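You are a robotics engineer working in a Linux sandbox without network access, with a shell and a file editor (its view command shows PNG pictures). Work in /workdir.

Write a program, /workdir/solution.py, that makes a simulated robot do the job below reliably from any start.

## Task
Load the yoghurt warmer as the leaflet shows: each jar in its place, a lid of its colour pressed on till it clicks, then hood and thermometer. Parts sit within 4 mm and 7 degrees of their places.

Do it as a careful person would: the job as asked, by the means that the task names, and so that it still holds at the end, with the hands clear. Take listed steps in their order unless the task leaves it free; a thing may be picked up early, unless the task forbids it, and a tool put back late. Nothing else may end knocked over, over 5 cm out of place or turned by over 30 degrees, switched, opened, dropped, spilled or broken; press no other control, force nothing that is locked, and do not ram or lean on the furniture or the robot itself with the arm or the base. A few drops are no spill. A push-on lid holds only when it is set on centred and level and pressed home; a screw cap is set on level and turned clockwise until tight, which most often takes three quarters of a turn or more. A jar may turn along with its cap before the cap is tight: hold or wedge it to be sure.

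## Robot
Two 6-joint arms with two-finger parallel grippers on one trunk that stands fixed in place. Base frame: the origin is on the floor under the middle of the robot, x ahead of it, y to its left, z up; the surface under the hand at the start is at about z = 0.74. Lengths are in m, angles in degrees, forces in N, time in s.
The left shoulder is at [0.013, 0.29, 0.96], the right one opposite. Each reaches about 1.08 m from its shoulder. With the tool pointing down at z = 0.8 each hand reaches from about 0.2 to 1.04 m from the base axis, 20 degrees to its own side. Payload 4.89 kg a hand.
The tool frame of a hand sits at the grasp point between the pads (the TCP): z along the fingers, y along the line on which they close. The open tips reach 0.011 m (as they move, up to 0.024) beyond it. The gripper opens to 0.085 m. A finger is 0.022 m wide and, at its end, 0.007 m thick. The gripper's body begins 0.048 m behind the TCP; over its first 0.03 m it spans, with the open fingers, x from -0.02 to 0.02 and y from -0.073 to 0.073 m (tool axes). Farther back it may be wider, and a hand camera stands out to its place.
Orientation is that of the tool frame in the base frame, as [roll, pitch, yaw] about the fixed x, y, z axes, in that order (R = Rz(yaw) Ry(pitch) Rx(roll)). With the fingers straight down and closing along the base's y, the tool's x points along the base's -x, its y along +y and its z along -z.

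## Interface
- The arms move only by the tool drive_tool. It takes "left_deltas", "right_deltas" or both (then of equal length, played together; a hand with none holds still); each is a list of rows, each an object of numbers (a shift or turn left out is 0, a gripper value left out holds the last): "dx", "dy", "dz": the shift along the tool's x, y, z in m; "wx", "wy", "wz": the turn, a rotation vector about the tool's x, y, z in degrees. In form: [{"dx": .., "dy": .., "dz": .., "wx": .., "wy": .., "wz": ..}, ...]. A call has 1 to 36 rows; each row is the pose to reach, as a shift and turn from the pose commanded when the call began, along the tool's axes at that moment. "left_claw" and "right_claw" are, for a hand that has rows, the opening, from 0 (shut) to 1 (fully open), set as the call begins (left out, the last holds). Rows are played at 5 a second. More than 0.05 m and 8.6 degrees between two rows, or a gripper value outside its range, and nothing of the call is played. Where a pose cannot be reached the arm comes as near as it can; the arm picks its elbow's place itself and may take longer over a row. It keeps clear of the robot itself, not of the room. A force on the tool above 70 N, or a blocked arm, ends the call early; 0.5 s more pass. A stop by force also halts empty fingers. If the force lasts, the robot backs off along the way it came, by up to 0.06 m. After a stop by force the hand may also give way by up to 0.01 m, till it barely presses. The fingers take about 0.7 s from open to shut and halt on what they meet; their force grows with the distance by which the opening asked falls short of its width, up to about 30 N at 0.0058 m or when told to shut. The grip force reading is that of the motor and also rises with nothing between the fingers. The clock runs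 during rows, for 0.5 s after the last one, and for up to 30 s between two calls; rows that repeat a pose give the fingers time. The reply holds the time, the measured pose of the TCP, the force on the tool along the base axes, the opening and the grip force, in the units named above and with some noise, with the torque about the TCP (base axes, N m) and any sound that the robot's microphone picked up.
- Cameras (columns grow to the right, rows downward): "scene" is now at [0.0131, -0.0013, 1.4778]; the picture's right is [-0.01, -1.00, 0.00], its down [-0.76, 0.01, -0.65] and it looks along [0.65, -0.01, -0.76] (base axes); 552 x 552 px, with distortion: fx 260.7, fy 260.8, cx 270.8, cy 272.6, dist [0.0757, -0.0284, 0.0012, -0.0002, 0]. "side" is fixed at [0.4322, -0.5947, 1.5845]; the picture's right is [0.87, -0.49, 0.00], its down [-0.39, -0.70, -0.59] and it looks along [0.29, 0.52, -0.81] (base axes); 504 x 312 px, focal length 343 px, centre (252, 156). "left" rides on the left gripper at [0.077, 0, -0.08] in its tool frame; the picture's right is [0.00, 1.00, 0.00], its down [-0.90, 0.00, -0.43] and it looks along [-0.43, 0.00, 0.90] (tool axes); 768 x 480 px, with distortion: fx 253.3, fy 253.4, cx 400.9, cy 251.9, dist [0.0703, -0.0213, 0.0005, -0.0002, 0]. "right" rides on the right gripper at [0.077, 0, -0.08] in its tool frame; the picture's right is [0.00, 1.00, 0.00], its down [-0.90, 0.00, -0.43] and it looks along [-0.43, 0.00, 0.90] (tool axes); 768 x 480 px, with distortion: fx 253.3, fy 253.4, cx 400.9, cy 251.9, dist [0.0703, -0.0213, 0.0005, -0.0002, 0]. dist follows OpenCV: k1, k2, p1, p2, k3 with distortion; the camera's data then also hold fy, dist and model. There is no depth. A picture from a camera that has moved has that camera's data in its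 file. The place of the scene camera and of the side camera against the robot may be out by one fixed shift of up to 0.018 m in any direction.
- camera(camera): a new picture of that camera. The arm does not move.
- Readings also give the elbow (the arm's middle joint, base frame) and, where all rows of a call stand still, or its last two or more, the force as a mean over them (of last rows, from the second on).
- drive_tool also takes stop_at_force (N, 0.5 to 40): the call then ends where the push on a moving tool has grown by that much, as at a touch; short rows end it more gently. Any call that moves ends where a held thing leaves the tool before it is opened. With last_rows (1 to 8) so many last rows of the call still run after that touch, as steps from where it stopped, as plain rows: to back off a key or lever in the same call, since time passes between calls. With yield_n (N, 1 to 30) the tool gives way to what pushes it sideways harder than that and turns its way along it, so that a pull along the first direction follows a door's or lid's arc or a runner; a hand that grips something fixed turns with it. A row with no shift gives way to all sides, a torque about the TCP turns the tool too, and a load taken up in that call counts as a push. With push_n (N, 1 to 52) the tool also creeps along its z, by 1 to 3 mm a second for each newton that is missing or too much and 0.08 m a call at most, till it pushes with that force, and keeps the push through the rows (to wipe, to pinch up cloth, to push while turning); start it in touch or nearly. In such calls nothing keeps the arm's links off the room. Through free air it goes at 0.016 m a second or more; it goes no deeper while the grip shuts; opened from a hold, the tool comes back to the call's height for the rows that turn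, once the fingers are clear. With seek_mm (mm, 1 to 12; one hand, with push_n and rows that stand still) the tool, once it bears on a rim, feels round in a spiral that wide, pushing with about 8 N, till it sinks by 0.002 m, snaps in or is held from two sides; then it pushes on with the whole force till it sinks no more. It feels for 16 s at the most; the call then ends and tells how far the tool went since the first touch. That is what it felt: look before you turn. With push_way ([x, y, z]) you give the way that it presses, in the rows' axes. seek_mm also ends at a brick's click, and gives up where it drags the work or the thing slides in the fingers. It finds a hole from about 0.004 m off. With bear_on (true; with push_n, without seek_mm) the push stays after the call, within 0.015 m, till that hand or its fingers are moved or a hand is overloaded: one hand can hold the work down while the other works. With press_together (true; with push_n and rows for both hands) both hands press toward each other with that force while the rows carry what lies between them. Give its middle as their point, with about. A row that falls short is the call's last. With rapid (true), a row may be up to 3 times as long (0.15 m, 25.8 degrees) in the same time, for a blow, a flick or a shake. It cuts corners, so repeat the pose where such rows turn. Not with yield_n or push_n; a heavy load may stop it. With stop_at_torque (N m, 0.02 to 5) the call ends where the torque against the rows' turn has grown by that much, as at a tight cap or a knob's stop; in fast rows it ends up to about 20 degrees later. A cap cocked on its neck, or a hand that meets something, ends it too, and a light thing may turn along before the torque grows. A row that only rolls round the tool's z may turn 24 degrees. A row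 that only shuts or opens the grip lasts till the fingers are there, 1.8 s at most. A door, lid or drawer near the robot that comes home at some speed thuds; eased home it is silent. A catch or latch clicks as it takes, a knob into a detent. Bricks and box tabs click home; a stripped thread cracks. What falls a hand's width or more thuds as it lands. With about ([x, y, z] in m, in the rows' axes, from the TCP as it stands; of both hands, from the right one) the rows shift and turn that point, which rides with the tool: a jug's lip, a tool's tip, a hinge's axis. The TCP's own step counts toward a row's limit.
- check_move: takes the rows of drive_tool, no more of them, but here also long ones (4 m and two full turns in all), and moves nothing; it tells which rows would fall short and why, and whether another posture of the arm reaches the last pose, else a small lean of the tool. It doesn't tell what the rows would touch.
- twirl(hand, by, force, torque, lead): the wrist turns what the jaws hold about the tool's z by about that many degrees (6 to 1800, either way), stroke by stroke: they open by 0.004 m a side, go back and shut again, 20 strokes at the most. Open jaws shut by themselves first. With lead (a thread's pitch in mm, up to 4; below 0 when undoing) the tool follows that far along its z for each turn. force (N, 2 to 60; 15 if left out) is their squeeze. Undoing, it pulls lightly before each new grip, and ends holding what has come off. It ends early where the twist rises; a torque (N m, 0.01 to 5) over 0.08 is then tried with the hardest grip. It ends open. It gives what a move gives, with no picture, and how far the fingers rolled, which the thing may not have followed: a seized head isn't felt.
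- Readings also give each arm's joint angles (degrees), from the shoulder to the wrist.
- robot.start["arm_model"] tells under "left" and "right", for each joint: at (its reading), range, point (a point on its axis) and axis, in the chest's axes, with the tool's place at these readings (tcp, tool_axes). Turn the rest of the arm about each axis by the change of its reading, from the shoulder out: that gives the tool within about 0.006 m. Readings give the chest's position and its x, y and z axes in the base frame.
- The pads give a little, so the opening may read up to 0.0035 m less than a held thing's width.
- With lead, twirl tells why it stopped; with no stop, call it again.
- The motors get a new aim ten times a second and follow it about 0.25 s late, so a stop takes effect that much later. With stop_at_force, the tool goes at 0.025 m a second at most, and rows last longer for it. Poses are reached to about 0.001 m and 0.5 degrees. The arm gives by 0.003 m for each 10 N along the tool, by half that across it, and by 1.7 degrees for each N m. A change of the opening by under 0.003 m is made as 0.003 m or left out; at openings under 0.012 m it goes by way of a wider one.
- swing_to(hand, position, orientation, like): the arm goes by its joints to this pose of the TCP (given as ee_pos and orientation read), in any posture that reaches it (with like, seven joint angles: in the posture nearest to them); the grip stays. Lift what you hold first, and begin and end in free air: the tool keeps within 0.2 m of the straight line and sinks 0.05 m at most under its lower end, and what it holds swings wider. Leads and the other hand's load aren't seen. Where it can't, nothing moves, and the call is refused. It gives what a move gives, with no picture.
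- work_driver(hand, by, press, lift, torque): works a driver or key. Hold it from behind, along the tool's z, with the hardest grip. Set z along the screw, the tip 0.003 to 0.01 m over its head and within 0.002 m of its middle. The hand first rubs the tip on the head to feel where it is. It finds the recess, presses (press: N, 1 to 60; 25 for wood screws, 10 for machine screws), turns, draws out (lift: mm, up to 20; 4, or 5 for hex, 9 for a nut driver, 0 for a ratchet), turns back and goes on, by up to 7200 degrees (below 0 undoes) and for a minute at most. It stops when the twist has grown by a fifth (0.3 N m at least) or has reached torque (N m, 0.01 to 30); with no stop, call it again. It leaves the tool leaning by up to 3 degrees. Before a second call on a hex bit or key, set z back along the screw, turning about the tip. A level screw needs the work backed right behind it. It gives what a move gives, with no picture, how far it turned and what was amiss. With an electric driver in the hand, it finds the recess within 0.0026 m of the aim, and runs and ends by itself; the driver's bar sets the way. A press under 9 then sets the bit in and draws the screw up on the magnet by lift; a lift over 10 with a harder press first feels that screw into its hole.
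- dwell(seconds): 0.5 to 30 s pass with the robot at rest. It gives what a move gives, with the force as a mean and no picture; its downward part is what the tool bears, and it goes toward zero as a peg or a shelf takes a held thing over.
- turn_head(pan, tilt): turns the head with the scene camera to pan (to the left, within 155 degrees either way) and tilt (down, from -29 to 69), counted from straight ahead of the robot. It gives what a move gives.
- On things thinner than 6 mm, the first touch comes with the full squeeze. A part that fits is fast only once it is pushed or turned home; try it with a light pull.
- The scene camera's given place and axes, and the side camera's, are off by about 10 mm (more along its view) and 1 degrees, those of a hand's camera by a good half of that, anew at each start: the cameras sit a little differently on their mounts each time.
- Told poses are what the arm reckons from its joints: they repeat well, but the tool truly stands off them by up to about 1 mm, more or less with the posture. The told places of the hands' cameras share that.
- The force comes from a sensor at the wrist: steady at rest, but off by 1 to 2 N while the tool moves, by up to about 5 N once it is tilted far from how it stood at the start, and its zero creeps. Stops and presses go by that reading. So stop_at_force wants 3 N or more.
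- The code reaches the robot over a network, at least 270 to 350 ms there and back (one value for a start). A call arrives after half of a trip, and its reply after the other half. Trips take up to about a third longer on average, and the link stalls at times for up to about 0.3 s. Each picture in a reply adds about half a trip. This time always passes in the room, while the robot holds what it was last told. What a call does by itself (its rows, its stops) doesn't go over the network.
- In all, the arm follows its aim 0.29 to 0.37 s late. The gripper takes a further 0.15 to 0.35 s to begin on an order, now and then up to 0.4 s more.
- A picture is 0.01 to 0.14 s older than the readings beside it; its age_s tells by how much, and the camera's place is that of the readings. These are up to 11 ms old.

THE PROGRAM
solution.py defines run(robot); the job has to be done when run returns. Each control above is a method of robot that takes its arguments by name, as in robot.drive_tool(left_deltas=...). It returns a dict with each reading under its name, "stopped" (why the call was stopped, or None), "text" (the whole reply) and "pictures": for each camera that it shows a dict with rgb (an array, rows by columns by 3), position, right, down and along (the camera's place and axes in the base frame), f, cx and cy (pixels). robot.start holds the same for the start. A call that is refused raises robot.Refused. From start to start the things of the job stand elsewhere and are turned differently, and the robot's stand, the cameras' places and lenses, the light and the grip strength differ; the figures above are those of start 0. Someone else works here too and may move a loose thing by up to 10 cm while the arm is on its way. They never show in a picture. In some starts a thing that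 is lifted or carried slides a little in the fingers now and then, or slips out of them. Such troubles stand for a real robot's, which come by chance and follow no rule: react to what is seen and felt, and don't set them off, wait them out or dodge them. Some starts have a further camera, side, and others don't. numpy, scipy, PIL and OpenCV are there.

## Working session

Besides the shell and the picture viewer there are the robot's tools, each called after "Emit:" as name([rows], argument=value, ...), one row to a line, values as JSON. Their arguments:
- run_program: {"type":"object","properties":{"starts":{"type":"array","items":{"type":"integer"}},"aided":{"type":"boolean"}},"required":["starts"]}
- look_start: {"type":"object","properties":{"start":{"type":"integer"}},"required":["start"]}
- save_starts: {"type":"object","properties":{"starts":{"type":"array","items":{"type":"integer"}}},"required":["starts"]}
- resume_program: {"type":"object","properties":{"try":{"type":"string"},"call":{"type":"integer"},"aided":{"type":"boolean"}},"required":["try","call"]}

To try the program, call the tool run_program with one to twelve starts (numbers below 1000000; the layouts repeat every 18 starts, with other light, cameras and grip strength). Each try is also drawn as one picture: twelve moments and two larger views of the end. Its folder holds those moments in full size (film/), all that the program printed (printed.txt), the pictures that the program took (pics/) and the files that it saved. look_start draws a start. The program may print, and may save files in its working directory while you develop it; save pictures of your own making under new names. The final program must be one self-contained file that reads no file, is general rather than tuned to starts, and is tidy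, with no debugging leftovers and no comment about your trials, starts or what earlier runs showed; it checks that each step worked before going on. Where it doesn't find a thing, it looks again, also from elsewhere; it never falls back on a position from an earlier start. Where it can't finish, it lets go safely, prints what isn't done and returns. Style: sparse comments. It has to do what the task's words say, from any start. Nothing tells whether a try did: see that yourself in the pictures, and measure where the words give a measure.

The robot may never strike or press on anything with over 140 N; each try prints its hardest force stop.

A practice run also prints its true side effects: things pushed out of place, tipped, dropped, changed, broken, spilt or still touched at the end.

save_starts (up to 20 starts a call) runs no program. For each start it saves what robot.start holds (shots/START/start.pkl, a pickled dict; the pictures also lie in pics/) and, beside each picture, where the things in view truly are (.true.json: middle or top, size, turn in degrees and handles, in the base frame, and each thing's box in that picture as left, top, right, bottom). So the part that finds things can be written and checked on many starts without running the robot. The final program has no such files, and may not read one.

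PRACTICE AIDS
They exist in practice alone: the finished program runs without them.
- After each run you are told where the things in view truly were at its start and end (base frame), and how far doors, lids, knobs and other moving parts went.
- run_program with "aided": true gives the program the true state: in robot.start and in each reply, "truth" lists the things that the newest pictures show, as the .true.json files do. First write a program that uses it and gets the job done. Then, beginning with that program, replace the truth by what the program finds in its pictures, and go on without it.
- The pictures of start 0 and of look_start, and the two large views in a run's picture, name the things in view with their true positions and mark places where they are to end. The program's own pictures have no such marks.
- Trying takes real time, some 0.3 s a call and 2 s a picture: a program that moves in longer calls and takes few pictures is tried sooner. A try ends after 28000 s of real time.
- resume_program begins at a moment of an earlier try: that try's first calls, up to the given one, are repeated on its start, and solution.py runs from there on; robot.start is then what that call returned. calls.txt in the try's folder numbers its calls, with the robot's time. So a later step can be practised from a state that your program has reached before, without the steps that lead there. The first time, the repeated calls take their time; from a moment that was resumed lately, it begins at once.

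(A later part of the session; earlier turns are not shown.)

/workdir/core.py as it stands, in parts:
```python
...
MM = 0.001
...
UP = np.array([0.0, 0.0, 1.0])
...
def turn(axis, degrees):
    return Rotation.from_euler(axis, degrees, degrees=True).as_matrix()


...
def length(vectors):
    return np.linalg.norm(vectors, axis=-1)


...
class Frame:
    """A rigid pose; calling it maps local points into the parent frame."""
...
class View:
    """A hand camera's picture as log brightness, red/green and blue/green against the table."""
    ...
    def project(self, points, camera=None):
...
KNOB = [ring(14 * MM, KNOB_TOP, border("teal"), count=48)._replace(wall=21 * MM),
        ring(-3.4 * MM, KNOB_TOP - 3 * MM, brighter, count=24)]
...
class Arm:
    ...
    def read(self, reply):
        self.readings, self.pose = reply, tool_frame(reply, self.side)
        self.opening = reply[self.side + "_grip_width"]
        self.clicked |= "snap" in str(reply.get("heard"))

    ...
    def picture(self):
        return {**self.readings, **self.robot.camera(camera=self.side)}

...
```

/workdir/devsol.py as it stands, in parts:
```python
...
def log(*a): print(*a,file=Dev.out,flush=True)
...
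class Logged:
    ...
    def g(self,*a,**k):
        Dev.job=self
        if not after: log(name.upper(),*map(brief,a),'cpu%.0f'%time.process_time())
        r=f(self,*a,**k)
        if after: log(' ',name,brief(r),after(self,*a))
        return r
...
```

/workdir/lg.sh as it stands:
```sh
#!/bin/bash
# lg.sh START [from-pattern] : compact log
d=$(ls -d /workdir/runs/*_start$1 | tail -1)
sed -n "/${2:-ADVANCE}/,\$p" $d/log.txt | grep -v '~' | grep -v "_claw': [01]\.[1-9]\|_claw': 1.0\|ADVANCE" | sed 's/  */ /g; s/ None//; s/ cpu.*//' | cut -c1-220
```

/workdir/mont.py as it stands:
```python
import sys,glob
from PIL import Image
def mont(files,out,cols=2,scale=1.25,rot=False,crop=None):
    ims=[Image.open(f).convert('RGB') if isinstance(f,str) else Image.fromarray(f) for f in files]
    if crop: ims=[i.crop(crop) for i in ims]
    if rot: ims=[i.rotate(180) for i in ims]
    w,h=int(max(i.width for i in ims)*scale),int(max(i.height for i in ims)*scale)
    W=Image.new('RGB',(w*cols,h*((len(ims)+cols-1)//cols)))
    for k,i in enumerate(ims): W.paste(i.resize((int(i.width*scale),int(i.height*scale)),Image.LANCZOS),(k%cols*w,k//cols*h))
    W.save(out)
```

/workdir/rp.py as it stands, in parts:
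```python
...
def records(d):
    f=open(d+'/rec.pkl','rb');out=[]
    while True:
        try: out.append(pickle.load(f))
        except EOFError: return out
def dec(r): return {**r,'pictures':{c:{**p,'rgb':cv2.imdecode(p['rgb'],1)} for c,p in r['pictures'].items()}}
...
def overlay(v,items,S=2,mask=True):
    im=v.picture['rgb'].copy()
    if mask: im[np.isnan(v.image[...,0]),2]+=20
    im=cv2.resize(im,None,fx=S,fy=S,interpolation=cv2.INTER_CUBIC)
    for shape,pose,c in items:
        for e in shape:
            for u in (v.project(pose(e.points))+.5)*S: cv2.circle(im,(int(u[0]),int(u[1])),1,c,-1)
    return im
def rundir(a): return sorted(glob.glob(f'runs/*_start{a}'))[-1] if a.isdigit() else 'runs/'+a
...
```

Emit:
run_program(starts=[0,1,3,4,5,6], aided=true)

```text
start 0: the program ran to its end; ended at 950 s after 380 calls; force stops 0; side effects: none; picture: runs/010_start0/film.png
truly, at the start (base frame, m): yoghurt warmer middle [0.749, 0.014, 0.765], turned -3.0 degrees; jar rack middle [0.839, 0.419, 0.769], turned -179.0 degrees; plain yoghurt jar middle [0.971, -0.198, 0.769], turned 114.0 degrees; plain yoghurt jar middle [0.664, -0.272, 0.769], turned 151.0 degrees; pandan yoghurt jar middle [0.659, -0.437, 0.769], turned -24.0 degrees; pandan yoghurt jar middle [0.754, 0.169, 0.769], turned 2.0 degrees; taro yoghurt jar middle [0.887, -0.306, 0.769], turned -162.0 degrees; taro yoghurt jar middle [0.783, -0.254, 0.769], turned 163.0 degrees; warmer hood middle [0.608, 0.332, 0.771], turned -90.0 degrees; dial thermometer middle [0.641, -0.138, 0.758], turned -28.0 degrees; jar lid middle [0.55, -0.077, 0.746], turned -88.0 degrees; jar lid middle [0.839, -0.399, 0.746], turned -132.0 degrees; jar lid middle [0.727, -0.131,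 0.746], turned 29.0 degrees; jar lid middle [0.549, -0.238, 0.746], turned -95.0 degrees; jar lid middle [0.817, -0.153, 0.746], turned 36.0 degrees; jar lid middle [0.726, -0.355, 0.746], turned 166.0 degrees
truly, at the end (base frame, m): yoghurt warmer middle [0.75, 0.014, 0.765], turned -3.0 degrees; jar rack middle [0.75, 0.013, 0.779], turned 176.0 degrees; plain yoghurt jar middle [0.676, -0.018, 0.779], turned 128.0 degrees; plain yoghurt jar middle [0.68, 0.055, 0.779], turned 178.0 degrees; pandan yoghurt jar middle [0.747, -0.023, 0.779], turned 49.0 degrees; pandan yoghurt jar middle [0.752, 0.05, 0.779], turned -31.0 degrees; taro yoghurt jar middle [0.823, 0.045, 0.779], turned -125.0 degrees; taro yoghurt jar middle [0.819, -0.027, 0.779], turned -171.0 degrees; warmer hood middle [0.751, 0.017, 0.819], turned 177.0 degrees; dial thermometer middle [0.641, -0.138, 0.758], turned -28.0 degrees; jar lid middle [0.68, 0.055, 0.805], turned -91.0 degrees; jar lid middle [0.676, -0.018, 0.805], turned -121.0 degrees; jar lid middle [0.747, -0.023, 0.805], turned 10.0 degrees; jar lid middle [0.752, 0.05, 0.805], turned -81.0 degrees; jar lid middle [0.823, 0.045, 0.805], turned 17.0 degrees; jar lid middle [0.819, -0.027, 0.805], turned 178.0 degrees
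Trying again: the fingers missed the green lid.
Trying again: the hood does not sit in its place.
was")
          ~~~~~~^^^^^^^^^^^^^^^^^^^^^^^^^^^^^^^^^^^^^^^^
  File "solution.py", line 1296, in _mi
    if Dev.mishaps>Dev.limit: raise KeyError('too many mishaps: '+m)
                              ^^^^^^^^^^^^^^^^^^^^^^^^^^^^^^^^^^^^^^
KeyError: 'too many mishaps: the hood is not where it was'

start 1: the program ran to its end; ended at 1082 s after 465 calls; force stops 0; side effects: sh probe is still touched; picture: runs/010_start1/film.png
truly, at the start (base frame, m): yoghurt warmer middle [0.662, 0.182, 0.765], turned -90.0 degrees; jar rack middle [0.71, 0.463, 0.769], turned -90.0 degrees; plain yoghurt jar middle [0.574, -0.294, 0.769], turned 135.0 degrees; plain yoghurt jar middle [0.577, -0.017, 0.769], turned -95.0 degrees; pandan yoghurt jar middle [0.662, -0.12, 0.769], turned -174.0 degrees; pandan yoghurt jar middle [0.697, -0.005, 0.769], turned 166.0 degrees; taro yoghurt jar middle [0.661, -0.274, 0.769], turned 82.0 degrees; taro yoghurt jar middle [0.907, -0.166, 0.769], turned 53.0 degrees; warmer hood middle [0.516, 0.473, 0.771], turned 101.0 degrees; dial thermometer middle [0.434, 0.185, 0.758], turned -24.0 degrees; jar lid middle [0.814, -0.099, 0.746], turned 29.0 degrees; jar lid middle [0.573, -0.142, 0.746], turned -110.0 degrees; jar lid middle [0.498, 0.051, 0.746], turned -24.0 degrees; jar lid middle [0.489, -0.29, 0.746], turned -95.0 degrees; jar lid middle [0.468, -0.07, 0.746], turned -54.0 degrees; jar lid middle [0.486, -0.179, 0.746], turned -25.0 degrees
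truly, at the end (base frame, m): yoghurt warmer middle [0.662, 0.181, 0.765], turned -90.0 degrees; jar rack middle [0.661, 0.18, 0.779], turned -90.0 degrees; plain yoghurt jar middle [0.624, 0.252, 0.779], turned 149.0 degrees; plain yoghurt jar middle [0.699, 0.253, 0.779], turned -109.0 degrees; pandan yoghurt jar middle [0.7, 0.181, 0.779], turned -159.0 degrees; pandan yoghurt jar middle [0.626, 0.181, 0.779], turned -178.0 degrees; taro yoghurt jar middle [0.698, 0.107, 0.779], turned 114.0 degrees; taro yoghurt jar middle [0.626, 0.109, 0.779], turned 83.0 degrees; warmer hood middle [0.661, 0.182, 0.815], turned 90.0 degrees; dial thermometer middle [0.701, 0.173, 0.932], turned 86.0 degrees; jar lid middle [0.624, 0.252, 0.805], turned 42.0 degrees; jar lid middle [0.699, 0.253, 0.805], turned -94.0 degrees; jar lid middle [0.7, 0.181, 0.805], turned -24.0 degrees; jar lid middle [0.626, 0.181, 0.805], turned -79.0 degrees; jar lid middle [0.698, 0.107, 0.805], turned -53.0 degrees; jar lid middle [0.626, 0.109, 0.805], turned -9.0 degrees
Trying again: the place for the thermometer is not in sight.
Trying again: the place for the thermometer is not in sight.
^^^^^^^^^^^^^^^^^^^^^^^^^^^^^^^^^^^^^^^^^^^^^
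  File "solution.py", line 1296, in _mi
    if Dev.mishaps>Dev.limit: raise KeyError('too many mishaps: '+m)
                              ^^^^^^^^^^^^^^^^^^^^^^^^^^^^^^^^^^^^^^
KeyError: 'too many mishaps: the place for the thermometer is not in sight'

start 3: the program ran to its end; ended at 1054 s after 466 calls; force stops 0; side effects: sh probe is still touched; picture: runs/010_start3/film.png
truly, at the start (base frame, m): yoghurt warmer middle [0.742, 0.283, 0.765], turned 89.0 degrees; jar rack middle [0.828, 0.587, 0.769], turned -95.0 degrees; plain yoghurt jar middle [0.843, -0.078, 0.769], turned -125.0 degrees; plain yoghurt jar middle [0.716, 0.042, 0.769], turned -15.0 degrees; pandan yoghurt jar middle [0.81, -0.199, 0.769], turned -25.0 degrees; pandan yoghurt jar middle [0.631, 0.089, 0.769], turned 82.0 degrees; taro yoghurt jar middle [0.609, -0.155, 0.769], turned 118.0 degrees; taro yoghurt jar middle [0.742, -0.048, 0.769], turned -55.0 degrees; warmer hood middle [0.63, 0.542, 0.771], turned -88.0 degrees; dial thermometer middle [0.844, 0.024, 0.758], turned 8.0 degrees; jar lid middle [0.542, 0.033, 0.746], turned -102.0 degrees; jar lid middle [0.72, -0.136, 0.746], turned 56.0 degrees; jar lid middle [0.624, -0.036, 0.746], turned 82.0 degrees; jar lid middle [0.547, -0.06, 0.746], turned 88.0 degrees; jar lid middle [0.56, 0.17, 0.746], turned 19.0 degrees; jar lid middle [0.985, -0.068, 0.746], turned 129.0 degrees
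truly, at the end (base frame, m): yoghurt warmer middle [0.743, 0.283, 0.765], turned 89.0 degrees; jar rack middle [0.744, 0.283, 0.779], turned -91.0 degrees; plain yoghurt jar middle [0.707, 0.212, 0.779], turned -66.0 degrees; plain yoghurt jar middle [0.779, 0.209, 0.779], turned -31.0 degrees; pandan yoghurt jar middle [0.709, 0.285, 0.779], turned 7.0 degrees; pandan yoghurt jar middle [0.781, 0.281, 0.779], turned 97.0 degrees; taro yoghurt jar middle [0.708, 0.354, 0.779], turned 117.0 degrees; taro yoghurt jar middle [0.782, 0.352, 0.779], turned -11.0 degrees; warmer hood middle [0.743, 0.283, 0.815], turned -91.0 degrees; dial thermometer middle [0.764, 0.318, 0.933], turned 138.0 degrees; jar lid middle [0.707, 0.212, 0.805], turned -103.0 degrees; jar lid middle [0.779, 0.209, 0.805], turned 71.0 degrees; jar lid middle [0.781, 0.281, 0.805], turned 96.0 degrees; jar lid middle [0.709, 0.285, 0.805], turned 102.0 degrees; jar lid middle [0.782, 0.352, 0.805], turned 63.0 degrees; jar lid middle [0.708, 0.354, 0.805], turned 143.0 degrees
Trying again: the place for the thermometer is not in sight.
Trying again: the place for the thermometer is not in sight.
^^^^^^^^^^^^^^^^^^^^^^^^^^^^^^^^^^^^^^^^^^^^^
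  File "solution.py", line 1296, in _mi
    if Dev.mishaps>Dev.limit: raise KeyError('too many mishaps: '+m)
                              ^^^^^^^^^^^^^^^^^^^^^^^^^^^^^^^^^^^^^^
KeyError: 'too many mishaps: the place for the thermometer is not in sight'

start 4: the program ran to its end; ended at 742 s after 293 calls; force stops 0; side effects: sh jar lid1 is still touched; picture: runs/010_start4/film.png
truly, at the start (base frame, m): yoghurt warmer middle [0.798, 0.217, 0.765], turned 97.0 degrees; jar rack middle [0.812, 0.522, 0.769], turned 76.0 degrees; plain yoghurt jar middle [0.874, -0.087, 0.769], turned 111.0 degrees; plain yoghurt jar middle [0.563, 0.134, 0.769], turned 148.0 degrees; pandan yoghurt jar middle [0.95, -0.188, 0.769], turned 99.0 degrees; pandan yoghurt jar middle [0.65, 0.114, 0.769], turned -51.0 degrees; taro yoghurt jar middle [0.647, -0.142, 0.769], turned -120.0 degrees; taro yoghurt jar middle [0.765, -0.231, 0.769], turned -32.0 degrees; warmer hood middle [0.607, 0.456, 0.771], turned -90.0 degrees; dial thermometer middle [0.559, 0.257, 0.758], turned -5.0 degrees; jar lid middle [0.557, -0.08, 0.746], turned -60.0 degrees; jar lid middle [0.661, 0.025, 0.746], turned 162.0 degrees; jar lid middle [0.862, 0.036, 0.746], turned 168.0 degrees; jar lid middle [0.595, -0.275, 0.746], turned 11.0 degrees; jar lid middle [0.562, 0.02, 0.746], turned -86.0 degrees; jar lid middle [0.759, 0.005, 0.746], turned -165.0 degrees
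truly, at the end (base frame, m): yoghurt warmer middle [0.797, 0.217, 0.765], turned 97.0 degrees; jar rack middle [0.795, 0.218, 0.779], turned 97.0 degrees; plain yoghurt jar middle [0.768, 0.141, 0.779], turned 132.0 degrees; plain yoghurt jar middle [0.84, 0.156, 0.811], turned 127.0 degrees; pandan yoghurt jar middle [0.76, 0.213, 0.779], turned 123.0 degrees; pandan yoghurt jar middle [0.833, 0.221, 0.779], turned -45.0 degrees; taro yoghurt jar middle [0.825, 0.293, 0.779], turned -127.0 degrees; taro yoghurt jar middle [0.752, 0.284, 0.779], turned -26.0 degrees; warmer hood middle [0.607, 0.456, 0.771], turned -90.0 degrees; dial thermometer middle [0.559, 0.257, 0.758], turned -5.0 degrees; jar lid middle [0.557, -0.08, 0.746], turned -60.0 degrees; jar lid middle [0.852, 0.16, 0.834], turned 122.0 degrees; jar lid middle [0.862, 0.036, 0.746], turned 168.0 degrees; jar lid middle [0.595, -0.275, 0.746], turned 11.0 degrees; jar lid middle [0.562, 0.02, 0.746], turned -86.0 degrees; jar lid middle [0.759, 0.005, 0.746], turned -165.0 degrees
Trying again: the green jar does not sit in its place.
Trying again: the white lid does not sit in its place.
^^^^^^^^^^^^^^^^^^^^^^^^^^^^^^^^^^^^^^^^^^^^^^^^^^
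  File "solution.py", line 1296, in _mi
    if Dev.mishaps>Dev.limit: raise KeyError('too many mishaps: '+m)
                              ^^^^^^^^^^^^^^^^^^^^^^^^^^^^^^^^^^^^^^
KeyError: 'too many mishaps: the white lid does not go into its place'

start 5: the program ran to its end; ended at 980 s after 404 calls; force stops 0; side effects: none; picture: runs/010_start5/film.png
truly, at the start (base frame, m): yoghurt warmer middle [0.761, 0.115, 0.765], turned -93.0 degrees; jar rack middle [0.807, 0.415, 0.769], turned -105.0 degrees; plain yoghurt jar middle [0.576, -0.205, 0.769], turned -1.0 degrees; plain yoghurt jar middle [0.657, -0.08, 0.769], turned -48.0 degrees; pandan yoghurt jar middle [0.971, -0.258, 0.769], turned -124.0 degrees; pandan yoghurt jar middle [0.889, -0.075, 0.769], turned 115.0 degrees; taro yoghurt jar middle [0.994, -0.103, 0.769], turned 23.0 degrees; taro yoghurt jar middle [0.776, -0.351, 0.769], turned 105.0 degrees; warmer hood middle [0.609, 0.441, 0.771], turned -92.0 degrees; dial thermometer middle [0.567, 0.065, 0.758], turned 91.0 degrees; jar lid middle [0.532, -0.004, 0.746], turned 104.0 degrees; jar lid middle [0.611, -0.331, 0.746], turned 10.0 degrees; jar lid middle [0.555, -0.099, 0.746], turned 54.0 degrees; jar lid middle [0.812, -0.164, 0.746], turned -160.0 degrees; jar lid middle [0.622, 0.001, 0.746], turned 96.0 degrees; jar lid middle [0.714, -0.202, 0.746], turned 71.0 degrees
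truly, at the end (base frame, m): yoghurt warmer middle [0.761, 0.116, 0.765], turned -93.0 degrees; jar rack middle [0.761, 0.115, 0.779], turned -92.0 degrees; plain yoghurt jar middle [0.802, 0.186, 0.779], turned -4.0 degrees; plain yoghurt jar middle [0.726, 0.188, 0.779], turned -53.0 degrees; pandan yoghurt jar middle [0.725, 0.118, 0.779], turned -128.0 degrees; pandan yoghurt jar middle [0.799, 0.114, 0.779], turned 98.0 degrees; taro yoghurt jar middle [0.721, 0.046, 0.779], turned 52.0 degrees; taro yoghurt jar middle [0.795, 0.043, 0.779], turned 137.0 degrees; warmer hood middle [0.762, 0.116, 0.818], turned -93.0 degrees; dial thermometer middle [0.567, 0.065, 0.758], turned 91.0 degrees; jar lid middle [0.802, 0.186, 0.805], turned 117.0 degrees; jar lid middle [0.726, 0.188, 0.805], turned 50.0 degrees; jar lid middle [0.799, 0.114, 0.805], turned 81.0 degrees; jar lid middle [0.725, 0.118, 0.805], turned -147.0 degrees; jar lid middle [0.721, 0.046, 0.805], turned 94.0 degrees; jar lid middle [0.795, 0.043, 0.805], turned 69.0 degrees
Trying again: the purple jar slipped out of the fingers.
Trying again: the green jar slipped out of the fingers.
~~~~^^^^^^^^^^^^^^^^^^^^^^^^^^^^^^^^^^^^^^^^^^^^^^^^^^^^
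  File "solution.py", line 1296, in _mi
    if Dev.mishaps>Dev.limit: raise KeyError('too many mishaps: '+m)
                              ^^^^^^^^^^^^^^^^^^^^^^^^^^^^^^^^^^^^^^
KeyError: 'too many mishaps: the hood does not sit in its place'

start 6: the program ran to its end; ended at 1092 s after 420 calls; force stops 0; side effects: sh jar lid2 is still touched; picture: runs/010_start6/film.png
truly, at the start (base frame, m): yoghurt warmer middle [0.838, 0.126, 0.765], turned -4.0 degrees; jar rack middle [1.04, 0.402, 0.769], turned -4.0 degrees; plain yoghurt jar middle [1.078, -0.259, 0.769], turned 166.0 degrees; plain yoghurt jar middle [0.774, -0.03, 0.769], turned -108.0 degrees; pandan yoghurt jar middle [0.674, -0.293, 0.769], turned 71.0 degrees; pandan yoghurt jar middle [0.915, -0.147, 0.769], turned -64.0 degrees; taro yoghurt jar middle [0.982, -0.307, 0.769], turned -146.0 degrees; taro yoghurt jar middle [0.795, -0.157, 0.769], turned -111.0 degrees; warmer hood middle [0.722, 0.345, 0.771], turned -90.0 degrees; dial thermometer middle [0.896, -0.029, 0.758], turned -126.0 degrees; jar lid middle [0.692, -0.206, 0.746], turned 23.0 degrees; jar lid middle [0.833, -0.25, 0.746], turned -99.0 degrees; jar lid middle [0.693, -0.404, 0.746], turned 142.0 degrees; jar lid middle [0.835, -0.421, 0.746], turned 44.0 degrees; jar lid middle [0.674, -0.112, 0.746], turned -171.0 degrees; jar lid middle [0.682, -0.028, 0.746], turned -150.0 degrees
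truly, at the end (base frame, m): yoghurt warmer middle [0.838, 0.126, 0.765], turned -4.0 degrees; jar rack middle [0.837, 0.126, 0.779], turned -5.0 degrees; plain yoghurt jar middle [0.768, 0.168, 0.779], turned 165.0 degrees; plain yoghurt jar middle [0.761, 0.096, 0.779], turned -109.0 degrees; pandan yoghurt jar middle [0.84, 0.163, 0.779], turned 37.0 degrees; pandan yoghurt jar middle [0.818, 0.093, 0.816], turned 18.0 degrees; taro yoghurt jar middle [0.907, 0.084, 0.779], turned -150.0 degrees; taro yoghurt jar middle [0.912, 0.157, 0.779], turned -114.0 degrees; warmer hood middle [0.722, 0.345, 0.771], turned -90.0 degrees; dial thermometer middle [0.896, -0.029, 0.758], turned -126.0 degrees; jar lid middle [0.768, 0.168, 0.805], turned 32.0 degrees; jar lid middle [0.76, 0.096, 0.806], turned -83.0 degrees; jar lid middle [0.826, 0.093, 0.841], turned -167.0 degrees; jar lid middle [0.84, 0.163, 0.805], turned 69.0 degrees; jar lid middle [0.674, -0.112, 0.746], turned -171.0 degrees; jar lid middle [0.682, -0.028, 0.746], turned -150.0 degrees
Trying again: the white jar is not where it was.
Trying again: the green lid does not sit in its place.
^^^^^^^^^^^^^^^^^^^^^^^^^^^^^^^^^^^^^^^^^^^^^^^^^^
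  File "solution.py", line 1296, in _mi
    if Dev.mishaps>Dev.limit: raise KeyError('too many mishaps: '+m)
                              ^^^^^^^^^^^^^^^^^^^^^^^^^^^^^^^^^^^^^^
KeyError: 'too many mishaps: the green lid does not go into its place'
```

```bash
cd /workdir; for d in runs/010_*; do echo == $d; grep -E 'MISHAP|left the tool|Error|ek_mm' $d/log.txt | cut -c1-200; done
```

```text
== runs/010_start0
  #153 t403 r [670.9 -21.6  61.3] F [0.  0.9 0.3] w49.9 {'ush_n': 10, 'ek_mm': 5, 'h_way': [0.38, -0.0, 0.93]} {'the right tool went since the first touch': '[-0.0007, -0.0004, -0.0203]', 'stopped in 
MISHAP the fingers missed the green lid
  #233 t602 r [821.1  43.5  81.9] F [1.1 4.7 8. ] w52.5 {'ush_n': 10, 'ek_mm': 5, 'h_way': [0.0, 0.0, 1.0]} {'the right tool went since the first touch': '[-0.0015, -0.0032, -0.0007]'} 
  #319 t806 r [670.4 -18.7  83.1] F [ 4.1 -2.1  9.1] w53.1 {'ush_n': 10, 'ek_mm': 5, 'h_way': [0.0, 0.01, 1.0]} {'the right tool went since the first touch': '[-0.0053, -0.0003, 0.0003]'} 
  #339 t867 l [750.6  16.  117.4] F [-3.5  2.2  3.4] w27.2 {'ush_n': 10, 'ek_mm': 5, 'h_way': [-0.0, 0.0, 1.0]} {'the left tool went since the first touch': '[0.0012, 0.0013, -0.0015]'} 
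MISHAP the hood does not sit in its place
MISHAP the hood is not where it was
    if Dev.mishaps>Dev.limit: raise KeyError('too many mishaps: '+m)
KeyError: 'too many mishaps: the hood is not where it was'
== runs/010_start1
  #123 t312 r [696.9 105.2  59.7] F [-0.8  0.6 -0.3] w49.9 {'ush_n': 10, 'ek_mm': 5, 'h_way': [0.0, 0.0, 1.0]} {'the right tool went since the first touch': '[-0.0007, -0.0058, 0.0002]', 'stopped in r
  #279 t666 r [620.6 248.4  82.2] F [4.3 2.1 8.8] w53.6 {'ush_n': 10, 'ek_mm': 5, 'h_way': [0.0, 0.0, 1.0]} {'the right tool went since the first touch': '[-0.005, -0.0033, -0.0022]'} 
  #300 t720 l [661.  182.  108.5] F [ 0.8 -0.6 -1.6] w28.1 {'ush_n': 10, 'ek_mm': 5, 'h_way': [-0.01, 0.0, 1.0]} {'the left tool went since the first touch': '[-0.0018, 0.0009, -0.0046]', 'stopped in 
MISHAP the place for the thermometer is not in sight
MISHAP the place for the thermometer is not in sight
MISHAP the place for the thermometer is not in sight
    if Dev.mishaps>Dev.limit: raise KeyError('too many mishaps: '+m)
KeyError: 'too many mishaps: the place for the thermometer is not in sight'
== runs/010_start3
  #135 t336 l [705.  285.   61.5] F [-1.7 -0.4  0.9] w49.6 {'ush_n': 10, 'ek_mm': 5, 'h_way': [0.37, 0.0, 0.93]} {'the left tool went since the first touch': '[0.0012, 0.0035, 0.0001]', 'stopped in ro
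MISHAP the place for the thermometer is not in sight
MISHAP the place for the thermometer is not in sight
MISHAP the place for the thermometer is not in sight
    if Dev.mishaps>Dev.limit: raise KeyError('too many mishaps: '+m)
KeyError: 'too many mishaps: the place for the thermometer is not in sight'
== runs/010_start4
  #136 t356 r [755.8 215.4  61.4] F [ 4.7 -0.5  5.7] w49.3 {'ush_n': 10, 'ek_mm': 5, 'h_way': [0.37, -0.0, 0.93]} {'the right tool went since the first touch': '[-0.0025, 0.0028, 0.0]'} 
MISHAP the green jar does not sit in its place
  #215 t540 l [837.4 146.   83.5] F [5.6 4.5 7.9] w53.2 {'ush_n': 10, 'ek_mm': 5, 'h_way': [-0.0, 0.01, 1.0]} {'the left tool went since the first touch': '[-0.0039, -0.0051, 0.0009]'} 
MISHAP the white lid does not sit in its place
  #270 t662 l [852.  153.8  92.7] F [ 1.2 -0.5  7.2] w52.8 {'ush_n': 10, 'ek_mm': 5, 'h_way': [0.0, 0.0, 1.0]} {'the left tool went since the first touch': '[0.0096, 0.0025, -0.0056]'} 
  #277 t686 l [851.1 155.9  92.8] F [1.9 4.1 5.9] w52.8 {'ush_n': 10, 'ek_mm': 5, 'h_way': [0.0, 0.0, 1.0]} {'the left tool went since the first touch': '[0.0087, 0.0039, -0.0052]'} 
  #284 t713 l [849.4 153.4  93.4] F [0.4 1.5 6.4] w52.8 {'ush_n': 10, 'ek_mm': 5, 'h_way': [0.0, 0.0, 1.0]} {'the left tool went since the first touch': '[0.0076, 0.0017, -0.0048]'} 
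  #291 t739 l [851.8 158.9  91.8] F [-0.9 -4.5  4.5] w52.8 {'ush_n': 10, 'ek_mm': 5, 'h_way': [0.0, 0.0, 1.0]} {'the left tool went since the first touch': '[0.0103, 0.0077, -0.0063]'} 
MISHAP the white lid does not go into its place
    if Dev.mishaps>Dev.limit: raise KeyError('too many mishaps: '+m)
KeyError: 'too many mishaps: the white lid does not go into its place'
== runs/010_start5
  #103 t268 r [ 774.7 -350.5  129.2] F [-0.4  0.4  0.5] w30.3  {'stopped in row 8 (right hand)': 'the held thing left the tool; the commanded pose is now the measured one'} 
MISHAP the purple jar slipped out of the fingers
  #160 t402 r [838.1 -17.9 138.5] F [0.8 0.7 0.9] w24.1  {'heard': 'thud', 'stopped in row 12 (right hand)': 'the held thing left the tool; the commanded pose is now the measured one'} 
MISHAP the green jar slipped out of the fingers
  #376 t923 l [725.4 189.8  82.9] F [ 3.2 -6.3  8.6] w53.3 {'ush_n': 10, 'ek_mm': 5, 'h_way': [-0.0, 0.0, 1.0]} {'the left tool went since the first touch': '[-0.004, 0.0004, -0.0004]'} 
MISHAP the hood does not sit in its place
    if Dev.mishaps>Dev.limit: raise KeyError('too many mishaps: '+m)
KeyError: 'too many mishaps: the hood does not sit in its place'
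== runs/010_start6
MISHAP the white jar is not where it was
  #243 t636 l [766.6 163.8  82.7] F [0.7 4.4 5.9] w53.3 {'ush_n': 10, 'ek_mm': 5, 'h_way': [0.0, 0.0, 1.0]} {'the left tool went since the first touch': '[-0.0036, -0.0017, -0.0005]'} 
MISHAP the green lid does not sit in its place
  #397 t1007 l [828.3  85.7  98. ] F [2.3 1.  6.5] w53.3 {'ush_n': 10, 'ek_mm': 5, 'h_way': [0.22, 0.01, 0.97]} {'the left tool went since the first touch': '[0.0011, -0.0027, -0.0048]'} 
  #404 t1034 l [830.9  84.6  95.6] F [ 8.6 10.6  8.2] w53.3 {'ush_n': 10, 'ek_mm': 5, 'h_way': [0.22, 0.01, 0.97]} {'the left tool went since the first touch': '[0.0047, -0.0038, -0.0034]'} 
  #411 t1061 l [823.3  90.9  98.1] F [ 2.7 -6.1  7.4] w53.3 {'ush_n': 10, 'ek_mm': 5, 'h_way': [0.22, 0.01, 0.97]} {'the left tool went since the first touch': '[-0.0015, 0.0023, -0.0002]'} 
  #418 t1089 l [820.6  92.8  98.7] F [ 2.5 -6.5  8.4] w52.7 {'ush_n': 10, 'ek_mm': 5, 'h_way': [0.22, 0.01, 0.97]} {'the left tool went since the first touch': '[-0.0025, 0.004, 0.0009]'} 
MISHAP the green lid does not go into its place
    if Dev.mishaps>Dev.limit: raise KeyError('too many mishaps: '+m)
KeyError: 'too many mishaps: the green lid does not go into its place'
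```

```bash
cd /workdir && cat > seg.sh <<'E'
#!/bin/bash
# seg.sh START from to : compact log between call numbers
d=$(ls -d /workdir/runs/*_start$1 | tail -1)
echo "== $d"; awk -v a=$2 -v b=$3 '{ if (match($0,/#[0-9]+/)) n=substr($0,RSTART+1,RLENGTH-1)+0; if (n>=a && n<=b) print }' $d/log.txt | grep -v "${4:-~}" | grep -v "_claw': [01]\.[1-9]\|_claw': 1.0\|ADVANCE" | sed "s/  */ /g; s/ None//; s/ cpu.*//; s/{'force': 5}//; s/{'ush_n': 10.*touch':/SEEK/" | cut -c1-200
E
chmod +x seg.sh; ./seg.sh 0 228 241; ./seg.sh 0 328 345; ./seg.sh 4 130 142; ./seg.sh 4 210 228;  ./seg.sh 5 372 402; ./lg.sh 0 | grep -B6 'missed'; ./lg.sh 6 | grep -B3 'not where'; ./lg.sh 1 'INSERT left hood' | head -8
```

```text
== /workdir/runs/010_start0
INSERT right purple jar [ 0. 0. 49.2] y-45.0
 #230 pic right
 fit s0.93 v0.69 [ 0.5 0.3 -0.6] [-0.2 0.1 -0. ]
 measure_load err [-1. -0.7 0. ] yaw 0.0 tilt 0
 fit s1.00 v0.38 [0.3 0.5 0. ] [ 0. 0. -0.]
 find_warmer True err [-0.6 -0.1 0.4] yaw -0.3 tilt 0
 fit s0.00 v0.00 [0. 0. 0.] [ 0. 0. -0.]
 refit False purple jar [71.2 36.9 0. ] y30.0 err [-0.6 -0.5 -0.1] yaw 0.0 tilt 0
 #232 t584 r [822.6 46.5 87.6] F [-0.3 0.2 -0.3] w52.8  touch
 #233 t602 r [821.1 43.5 81.9] F [1.1 4.7 8. ] w52.5 SEEK '[-0.0015, -0.0032, -0.0007]'} 
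 #234 t604 r [821.4 43. 82.3] F [-0.4 2.2 1.8] w52.5  touch
PRESS right purple lid
 #239 t614 r [821.9 46.8 96.8] F [-0.4 1.3 2.2] w13.1  touch
 #240 t616 r [821.9 47.2 95. ] F [-5.8 -2.6 29.4] w13.6 {'ush_n': 28} {'heard': 'snap'} 
== /workdir/runs/010_start0
 #330 t829 l [608.2 331.1 65.1] F [ 0.4 -1.1 -0.1] w52.0  
 #331 t831 l [608.1 331. 65. ] F [ 0.3 -1.8 0.6] w26.9 {'_claw': 0.0} 
INSERT left warmer [ 0. 0. 44.] y0.0
 #334 pic left
 fit s0.37 v0.58 [ 1.6 -1.9 -3.5] [-1.6 -1.5 -0.4]
 measure_load err [-0.9 0.4 6. ] yaw -0.6 tilt 0
 #336 pic left
 fit s0.66 v0.59 [ 0.3 -1.3 -5.8] [0.2 0.1 0. ]
 measure_load err [ 0.2 -1.4 0.6] yaw -0.5 tilt 0
 fit s0.95 v0.25 [-0. -0.7 0. ] [0. 0. 0.]
 find_warmer True err [ 0. -0.4 0.4] yaw -0.5 tilt 0
 #338 t849 l [749.4 15.7 120.7] F [ 0.5 -0.9 -2. ] w27.2  touch
 #339 t867 l [750.6 16. 117.4] F [-3.5 2.2 3.4] w27.2 SEEK '[0.0012, 0.0013, -0.0015]'} 
 #340 t869 l [750.6 15.6 117.4] F [-2.9 1.5 0.5] w27.2  touch
CONFIRM left hood [ 0. 0. 44.] y0.0
 #344 pic left
 fit s0.74 v1.00 [ 0.8 -0.4 0. ] [0. 0. 0.]
 find_warmer True err [ 1.8 -0.8 0.4] yaw -0.5 tilt 0
 fit s0.32 v0.89 [0. 0. 0.] [ 0. 0. -0.9]
 refit False hood [ 0. 0. 44.] y0.0 err [ 0.8 -3.8 -4. ] yaw -0.5 tilt 3
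MISHAP the hood does not sit in its place
FREE_HANDS
== /workdir/runs/010_start4
 #130 t322 r [ 946.6 -188.4 51.6] F [ 0. -0.2 0.6] w49.3 {'_claw': 0.0} 
INSERT right rack [ 0. 37. 0.] y-90.0
 #133 pic right
 fit s1.00 v0.21 [0.8 0. 0.3] [ 0.1 -0.6 -0.1]
 measure_load err [-1.4 -0.1 -0.3] yaw 0.0 tilt 0
 fit s0.94 v0.53 [-0.2 2. 0. ] [ 0. 0. -0.]
 find_warmer True err [-0.5 0.7 0.4] yaw -0.4 tilt 0
 fit s0.76 v0.39 [ 0.4 -0.4 0. ] [0. 0. 0.5]
 refit True rack [ 0.1 -0.3 10. ] y0.3 err [-0.2 0.8 -0. ] yaw 0.9 tilt 0
 #135 t337 r [759. 213. 81.1] F [-0.1 -0.3 -0.2] w49.3  touch
 #136 t356 r [755.8 215.4 61.4] F [ 4.7 -0.5 5.7] w49.3 SEEK '[-0.0025, 0.0028, 0.0]'} 
 #137 t357 r [755.3 215.4 61.5] F [ 2.4 -1.8 1.3] w49.3  touch
CONFIRM right green jar [ 0. 37. 0.] y-90.0
 #141 pic right
 fit s0.93 v0.51 [-0.3 0.5 0. ] [0. 0. 0.1]
 find_warmer True err [-0. 0.4 0.4] yaw -0.3 tilt 0
 fit s0.96 v1.00 [-3. 2.9 0. ] [0. 0. 0.]
 refit True green jar [ 2.9 40. 0. ] y-90.0 err [-0.8 0.4 -0.1] yaw 0.0 tilt 0
MISHAP the green jar does not sit in its place
FREE_HANDS
== /workdir/runs/010_start4
INSERT left white jar [ 0. 0. 49.2] y-0.0
 #212 pic left
 fit s0.84 v0.70 [ 0. -0.3 -0.2] [-0.1 0.1 -0. ]
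 measure_load err [-0.9 -0. -0.4] yaw 0.0 tilt 0
 fit s1.00 v0.40 [0.3 0.5 0. ] [ 0. 0. -0.]
 find_warmer True err [-0.1 -0. 0.4] yaw -0.4 tilt 0
 fit s0.50 v0.85 [-0. -0.1 0. ] [ 0. 0. -0.]
 refit True white jar [-71.9 -36.6 0. ] y-90.0 err [-2.1 1.6 -0.1] yaw 0.0 tilt 0
 #214 t522 l [840.8 151.3 88.9] F [-0.2 -0.4 0.4] w53.7  touch
 #215 t540 l [837.4 146. 83.5] F [5.6 4.5 7.9] w53.2 SEEK '[-0.0039, -0.0051, 0.0009]'} 
 #216 t542 l [837.7 146.7 82.8] F [0.6 0.3 1.4] w53.2  touch
PRESS left white lid
 #221 t551 l [841.1 151. 97.6] F [-0.9 0. 1.6] w12.8  touch
 #222 t554 l [841.1 151.2 95.6] F [-4.5 2. 28.8] w13.2 {'ush_n': 28} {'heard': 'snap'} 
CONFIRM left white lid [ 0. 0. 49.2] y-0.0
 #226 pic left
 fit s0.86 v0.71 [-0.2 0.1 0. ] [0. 0. 0.1]
 find_warmer True err [-0.3 -0.3 0.4] yaw -0.3 tilt 0
 fit s0.98 v1.00 [-2.4 -3.6 0. ] [0. 0. 0.]
 refit True white lid [-2.4 -3.6 49.2] y0.0 err [-1.1 -0.5 0.4] yaw 0.0 tilt 0
MISHAP the white lid does not sit in its place
FREE_HANDS
SURVEY 0
== /workdir/runs/010_start5
 #373 pic left
 fit s0.64 v0.70 [-0.4 0.5 1.3] [ 0.7 0.7 -0. ]
 measure_load err [ 0.5 0.9 -0.2] yaw 0.0 tilt 0
 fit s1.00 v0.48 [-0.4 -0.5 0. ] [0. 0. 0.2]
 find_warmer True err [ 0.9 -0.1 0.4] yaw 0.1 tilt 0
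 fit s0.61 v0.86 [-0.1 -0.4 0. ] [0. 0. 0.]
 refit True white jar [71.7 37.6 0. ] y-105.0 err [ 0.4 0.5 -0.1] yaw 0.0 tilt 0
 #375 t905 l [729.1 189.2 88.1] F [ 0.5 0.2 -0.4] w53.3  touch
 #376 t923 l [725.4 189.8 82.9] F [ 3.2 -6.3 8.6] w53.3 SEEK '[-0.004, 0.0004, -0.0004]'} 
 #377 t925 l [725.5 189.9 82.9] F [ 0.2 -0.8 1.3] w53.3  touch
PRESS left white lid
 #382 t934 l [728.9 190.1 97.7] F [-0.2 0.2 1.8] w12.9  touch
 #383 t937 l [729.5 189. 95.9] F [-6.6 1.4 27.3] w12.9 {'ush_n': 28} {'heard': 'snap'} 
CONFIRM left white lid [ 0. 0. 49.2] y60.0
 #387 pic left
 fit s0.93 v0.64 [-0.2 -0.3 0. ] [0. 0. 0.]
 find_warmer True err [0.6 0. 0.4] yaw 0.1 tilt 0
 fit s0.97 v1.00 [-2. 0.7 0. ] [0. 0. 0.]
 refit True white lid [-1.7 -1.4 49.2] y60.0 err [0.1 0.8 0.4] yaw 0.0 tilt 0
PICK left hood grip(w28 lean0)
 #389 pic left
 fit s0.68 v0.87 [-0.4 0. 0. ] [0. 0. 0.3]
 #392 t952 l [609.9 441.7 66.4] F [0.3 0.2 0.4] w52.2  
 #393 t954 l [609.8 441.8 66.3] F [-0.1 0.2 0.5] w28.1 {'_claw': 0.0} 
INSERT left warmer [ 0. 0. 44.] y180.0
 #396 pic left
 fit s0.71 v0.69 [0.5 0.5 1.3] [ 0.2 -0.1 -0.1]
 measure_load err [ 1.4 0.2 -0.6] yaw 0.4 tilt 0
 #398 pic left
 fit s0.54 v0.71 [-0.1 1.4 -0.6] [ 1.6 -0. -0. ]
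 measure_load err [ 0.4 0.9 -0.6] yaw 0.4 tilt 0
 fit s0.83 v0.17 [0. 0.1 0. ] [0. 0. 0.1]
 find_warmer True err [0.8 0. 0.4] yaw 0.2 tilt 0
 #400 t973 l [761.7 116.3 113.9] F [-0.2 0. -1.8] w28.1  touch
CONFIRM left hood [ 0. 0. 44.] y180.0
 refit True purple lid [ 0.4 -0.6 49.2] y-15.0 err [-0. -0.1 0.4] yaw 0.0 tilt 0
PICK right green lid grip(w54 lean0)
 #181 pic right
 fit s1.00 v1.00 [1.5 0.4 0. ] [0. 0. 0.]
 #184 t470 r [ 548.2 -238.2 21.9] F [0.3 0.3 0.2] w78.1 {'force': 5} 
 #185 t473 r [ 548.3 -238.4 23.5] F [-1.5 0.6 5.5] w0.0 {'_claw': 0.0} 
MISHAP the fingers missed the green lid
PICK left white jar grip(w50 lean0)
 #101 pic left
 fit s0.20 v1.00 [-0.6 -0.1 0. ] [0. 0. 0.]
MISHAP the white jar is not where it was
INSERT left hood [ 0. 0. 68.5] y75.0
 #333 pic left
 fit s0.90 v1.00 [-0. 0.1 -0. ] [-0.7 -0. 0.8]
 measure_load err [ 0.2 0.5 -0.6] yaw -38.2 tilt 1
 fit s0.13 v0.94 [-0.7 -0.5 0. ] [0. 0. 0.]
 find_warmer False err [-0.4 1.2 0.4] yaw -0.1 tilt 0
 #335 pic left
 fit s0.90 v1.00 [ 0. -0. 0.] [-0.6 -0. 0.7]
```

```bash
cd /workdir && export OMP_NUM_THREADS=1 && cat > pv.py <<'E'
"""offline access to recorded views with the current core"""
from core import *
import rp,re,sys
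from mont import mont
from functools import lru_cache
cv2.setNumThreads(1)
np.set_printoptions(precision=1,suppress=True,linewidth=170)
class Run:
    def __init__(s,d):
        s.d=rp.rundir(str(d));s.R=rp.records(s.d);s.log=open(s.d+'/log.txt').read()
        c=[np.array(x.split(),float)*MM for x in re.findall(r'cal \[(.*?)\]',s.log)];s.M={'right':c[-2],'left':c[-1]}
        s.pics=[n for n in range(1,len(s.R)) if s.R[n][0]=='camera'];s.g={h:None for h in s.M}
        for h in s.M: s.g[h]=np.median([s.view(n).grey for n in [n for n in s.pics if s.R[n][1]['camera']==h][:6]],0)
    def view(s,n):
        h=s.R[n][1]['camera'];k=n-1
        while s.R[k][0]=='camera': k-=1
        return View({**s.R[k][2],**rp.dec(s.R[n][2])},h,s.M[h],s.g[h])
    def truth(s,n,name,near=None):
        c=[t for t in s.R[n][2]['truth'] if name in t['name']]
        if near is None: near=np.array(s.R[n-1][2][s.R[n][1]['camera']+'_ee_pos'])
        t=min(c,key=lambda t:length(t['centre']-near))
        return Frame(np.array(t['centre'])-UP*t['size'][2]/2,turn('z',t['yaw'])),t
    def after(s,pat): return [int(x) for x in re.findall(pat+r'[\s\S]*?#(\d+) pic',s.log)]
def crop(v,pt,r,items=(),S=3):
    u=np.int32(v.project(np.array(pt)));u=np.clip(u,r,[768-r,480-r])
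    return rp.overlay(v,[(sh,P,(255,0,0)) for sh,P in items],S,False)[(u[1]-r)*S:(u[1]+r)*S,(u[0]-r)*S:(u[0]+r)*S]
E
cat > t9.py <<'E'
from pv import *
r0,r1,r5,r6=map(Run,(0,1,5,6))
for n in r0.pics:
    if 175<n<200: print(n,[t['centre'] for t in r0.R[n][2]['truth'] if 'lid' in t['name'] and t['centre'][0]<.66])
for n in r5.pics:
    if 97<n<112 or 152<n<168: print(n,[(t['centre'],t['tilt']) for t in r5.R[n][2]['truth'] if ('taro' if n<120 else 'pandan') in t['name']])
n=r5.pics[-1]
P=r6.truth(101,'plain')[0];H=r1.truth(333,'hood')[0]
mont([r5.view(n).picture['rgb'],r5.view(398).picture['rgb'],r0.view(336).picture['rgb'],np.hstack([crop(r6.view(101),P(UP*.05),48,[],4),crop(r1.view(333),H(UP*.05),48,[(KNOB,H)],4)])],'v/a.png',2,1.2,True)
E
python t9.py; grep -E '#(10[0-3]|15[7-9]|160)' runs/010_start5/log.txt | cut -c1-90
```

```text
179 [[0.55, -0.077, 0.746], [0.549, -0.238, 0.746]]
181 [[0.55, -0.077, 0.746], [0.549, -0.238, 0.746]]
191 [[0.55, -0.077, 0.746], [0.577, -0.307, 0.746]]
193 [[0.55, -0.077, 0.746], [0.577, -0.307, 0.746]]
195 [[0.55, -0.077, 0.746], [0.577, -0.307, 0.746]]
197 [[0.55, -0.077, 0.746], [0.577, -0.307, 0.746]]
199 [[0.55, -0.077, 0.746], [0.577, -0.307, 0.746]]
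98 [([0.994, -0.103, 0.769], 0), ([0.776, -0.351, 0.769], 0)]
109 [([0.994, -0.103, 0.769], 0), ([0.774, -0.353, 0.769], 0)]
111 [([0.994, -0.103, 0.769], 0), ([0.774, -0.353, 0.769], 0)]
154 [([0.971, -0.258, 0.769], 0), ([0.798, 0.115, 0.779], 0)]
166 [([0.872, -0.066, 0.769], 0), ([0.798, 0.115, 0.779], 0)]
  #100 t260 r [ 775.1 -351.   104.8] F [0.  0.5 0.7] w74.4 {'_claw': 0.87}  
  #101 t264 r [ 774.6 -350.7   49.3] F [-0.3  0.6  1. ] w74.4 {'force': 5}  
  #102 t266 r [ 774.7 -350.7   49.6] F [-0.7  0.   4. ] w50.0 {'_claw': 0.0}  
  #103 t268 r [ 774.7 -350.5  129.2] F [-0.4  0.4  0.5] w30.3  {'stopped in row 8 (right h
  #157 t393 r [ 968.  -258.5   51.4] F [0.3 0.7 1.1] w74.4 {'force': 5}  
  #158 t396 r [ 967.7 -258.3   50.7] F [0.2 0.6 1.2] w50.0 {'_claw': 0.0}  
  #159~ t399 r [ 968.1 -258.4  139. ] F [ 0.1  0.4 -0.6] w50.0   
  #160 t402 r [838.1 -17.9 138.5] F [0.8 0.7 0.9] w24.1  {'heard': 'thud', 'stopped in row
```

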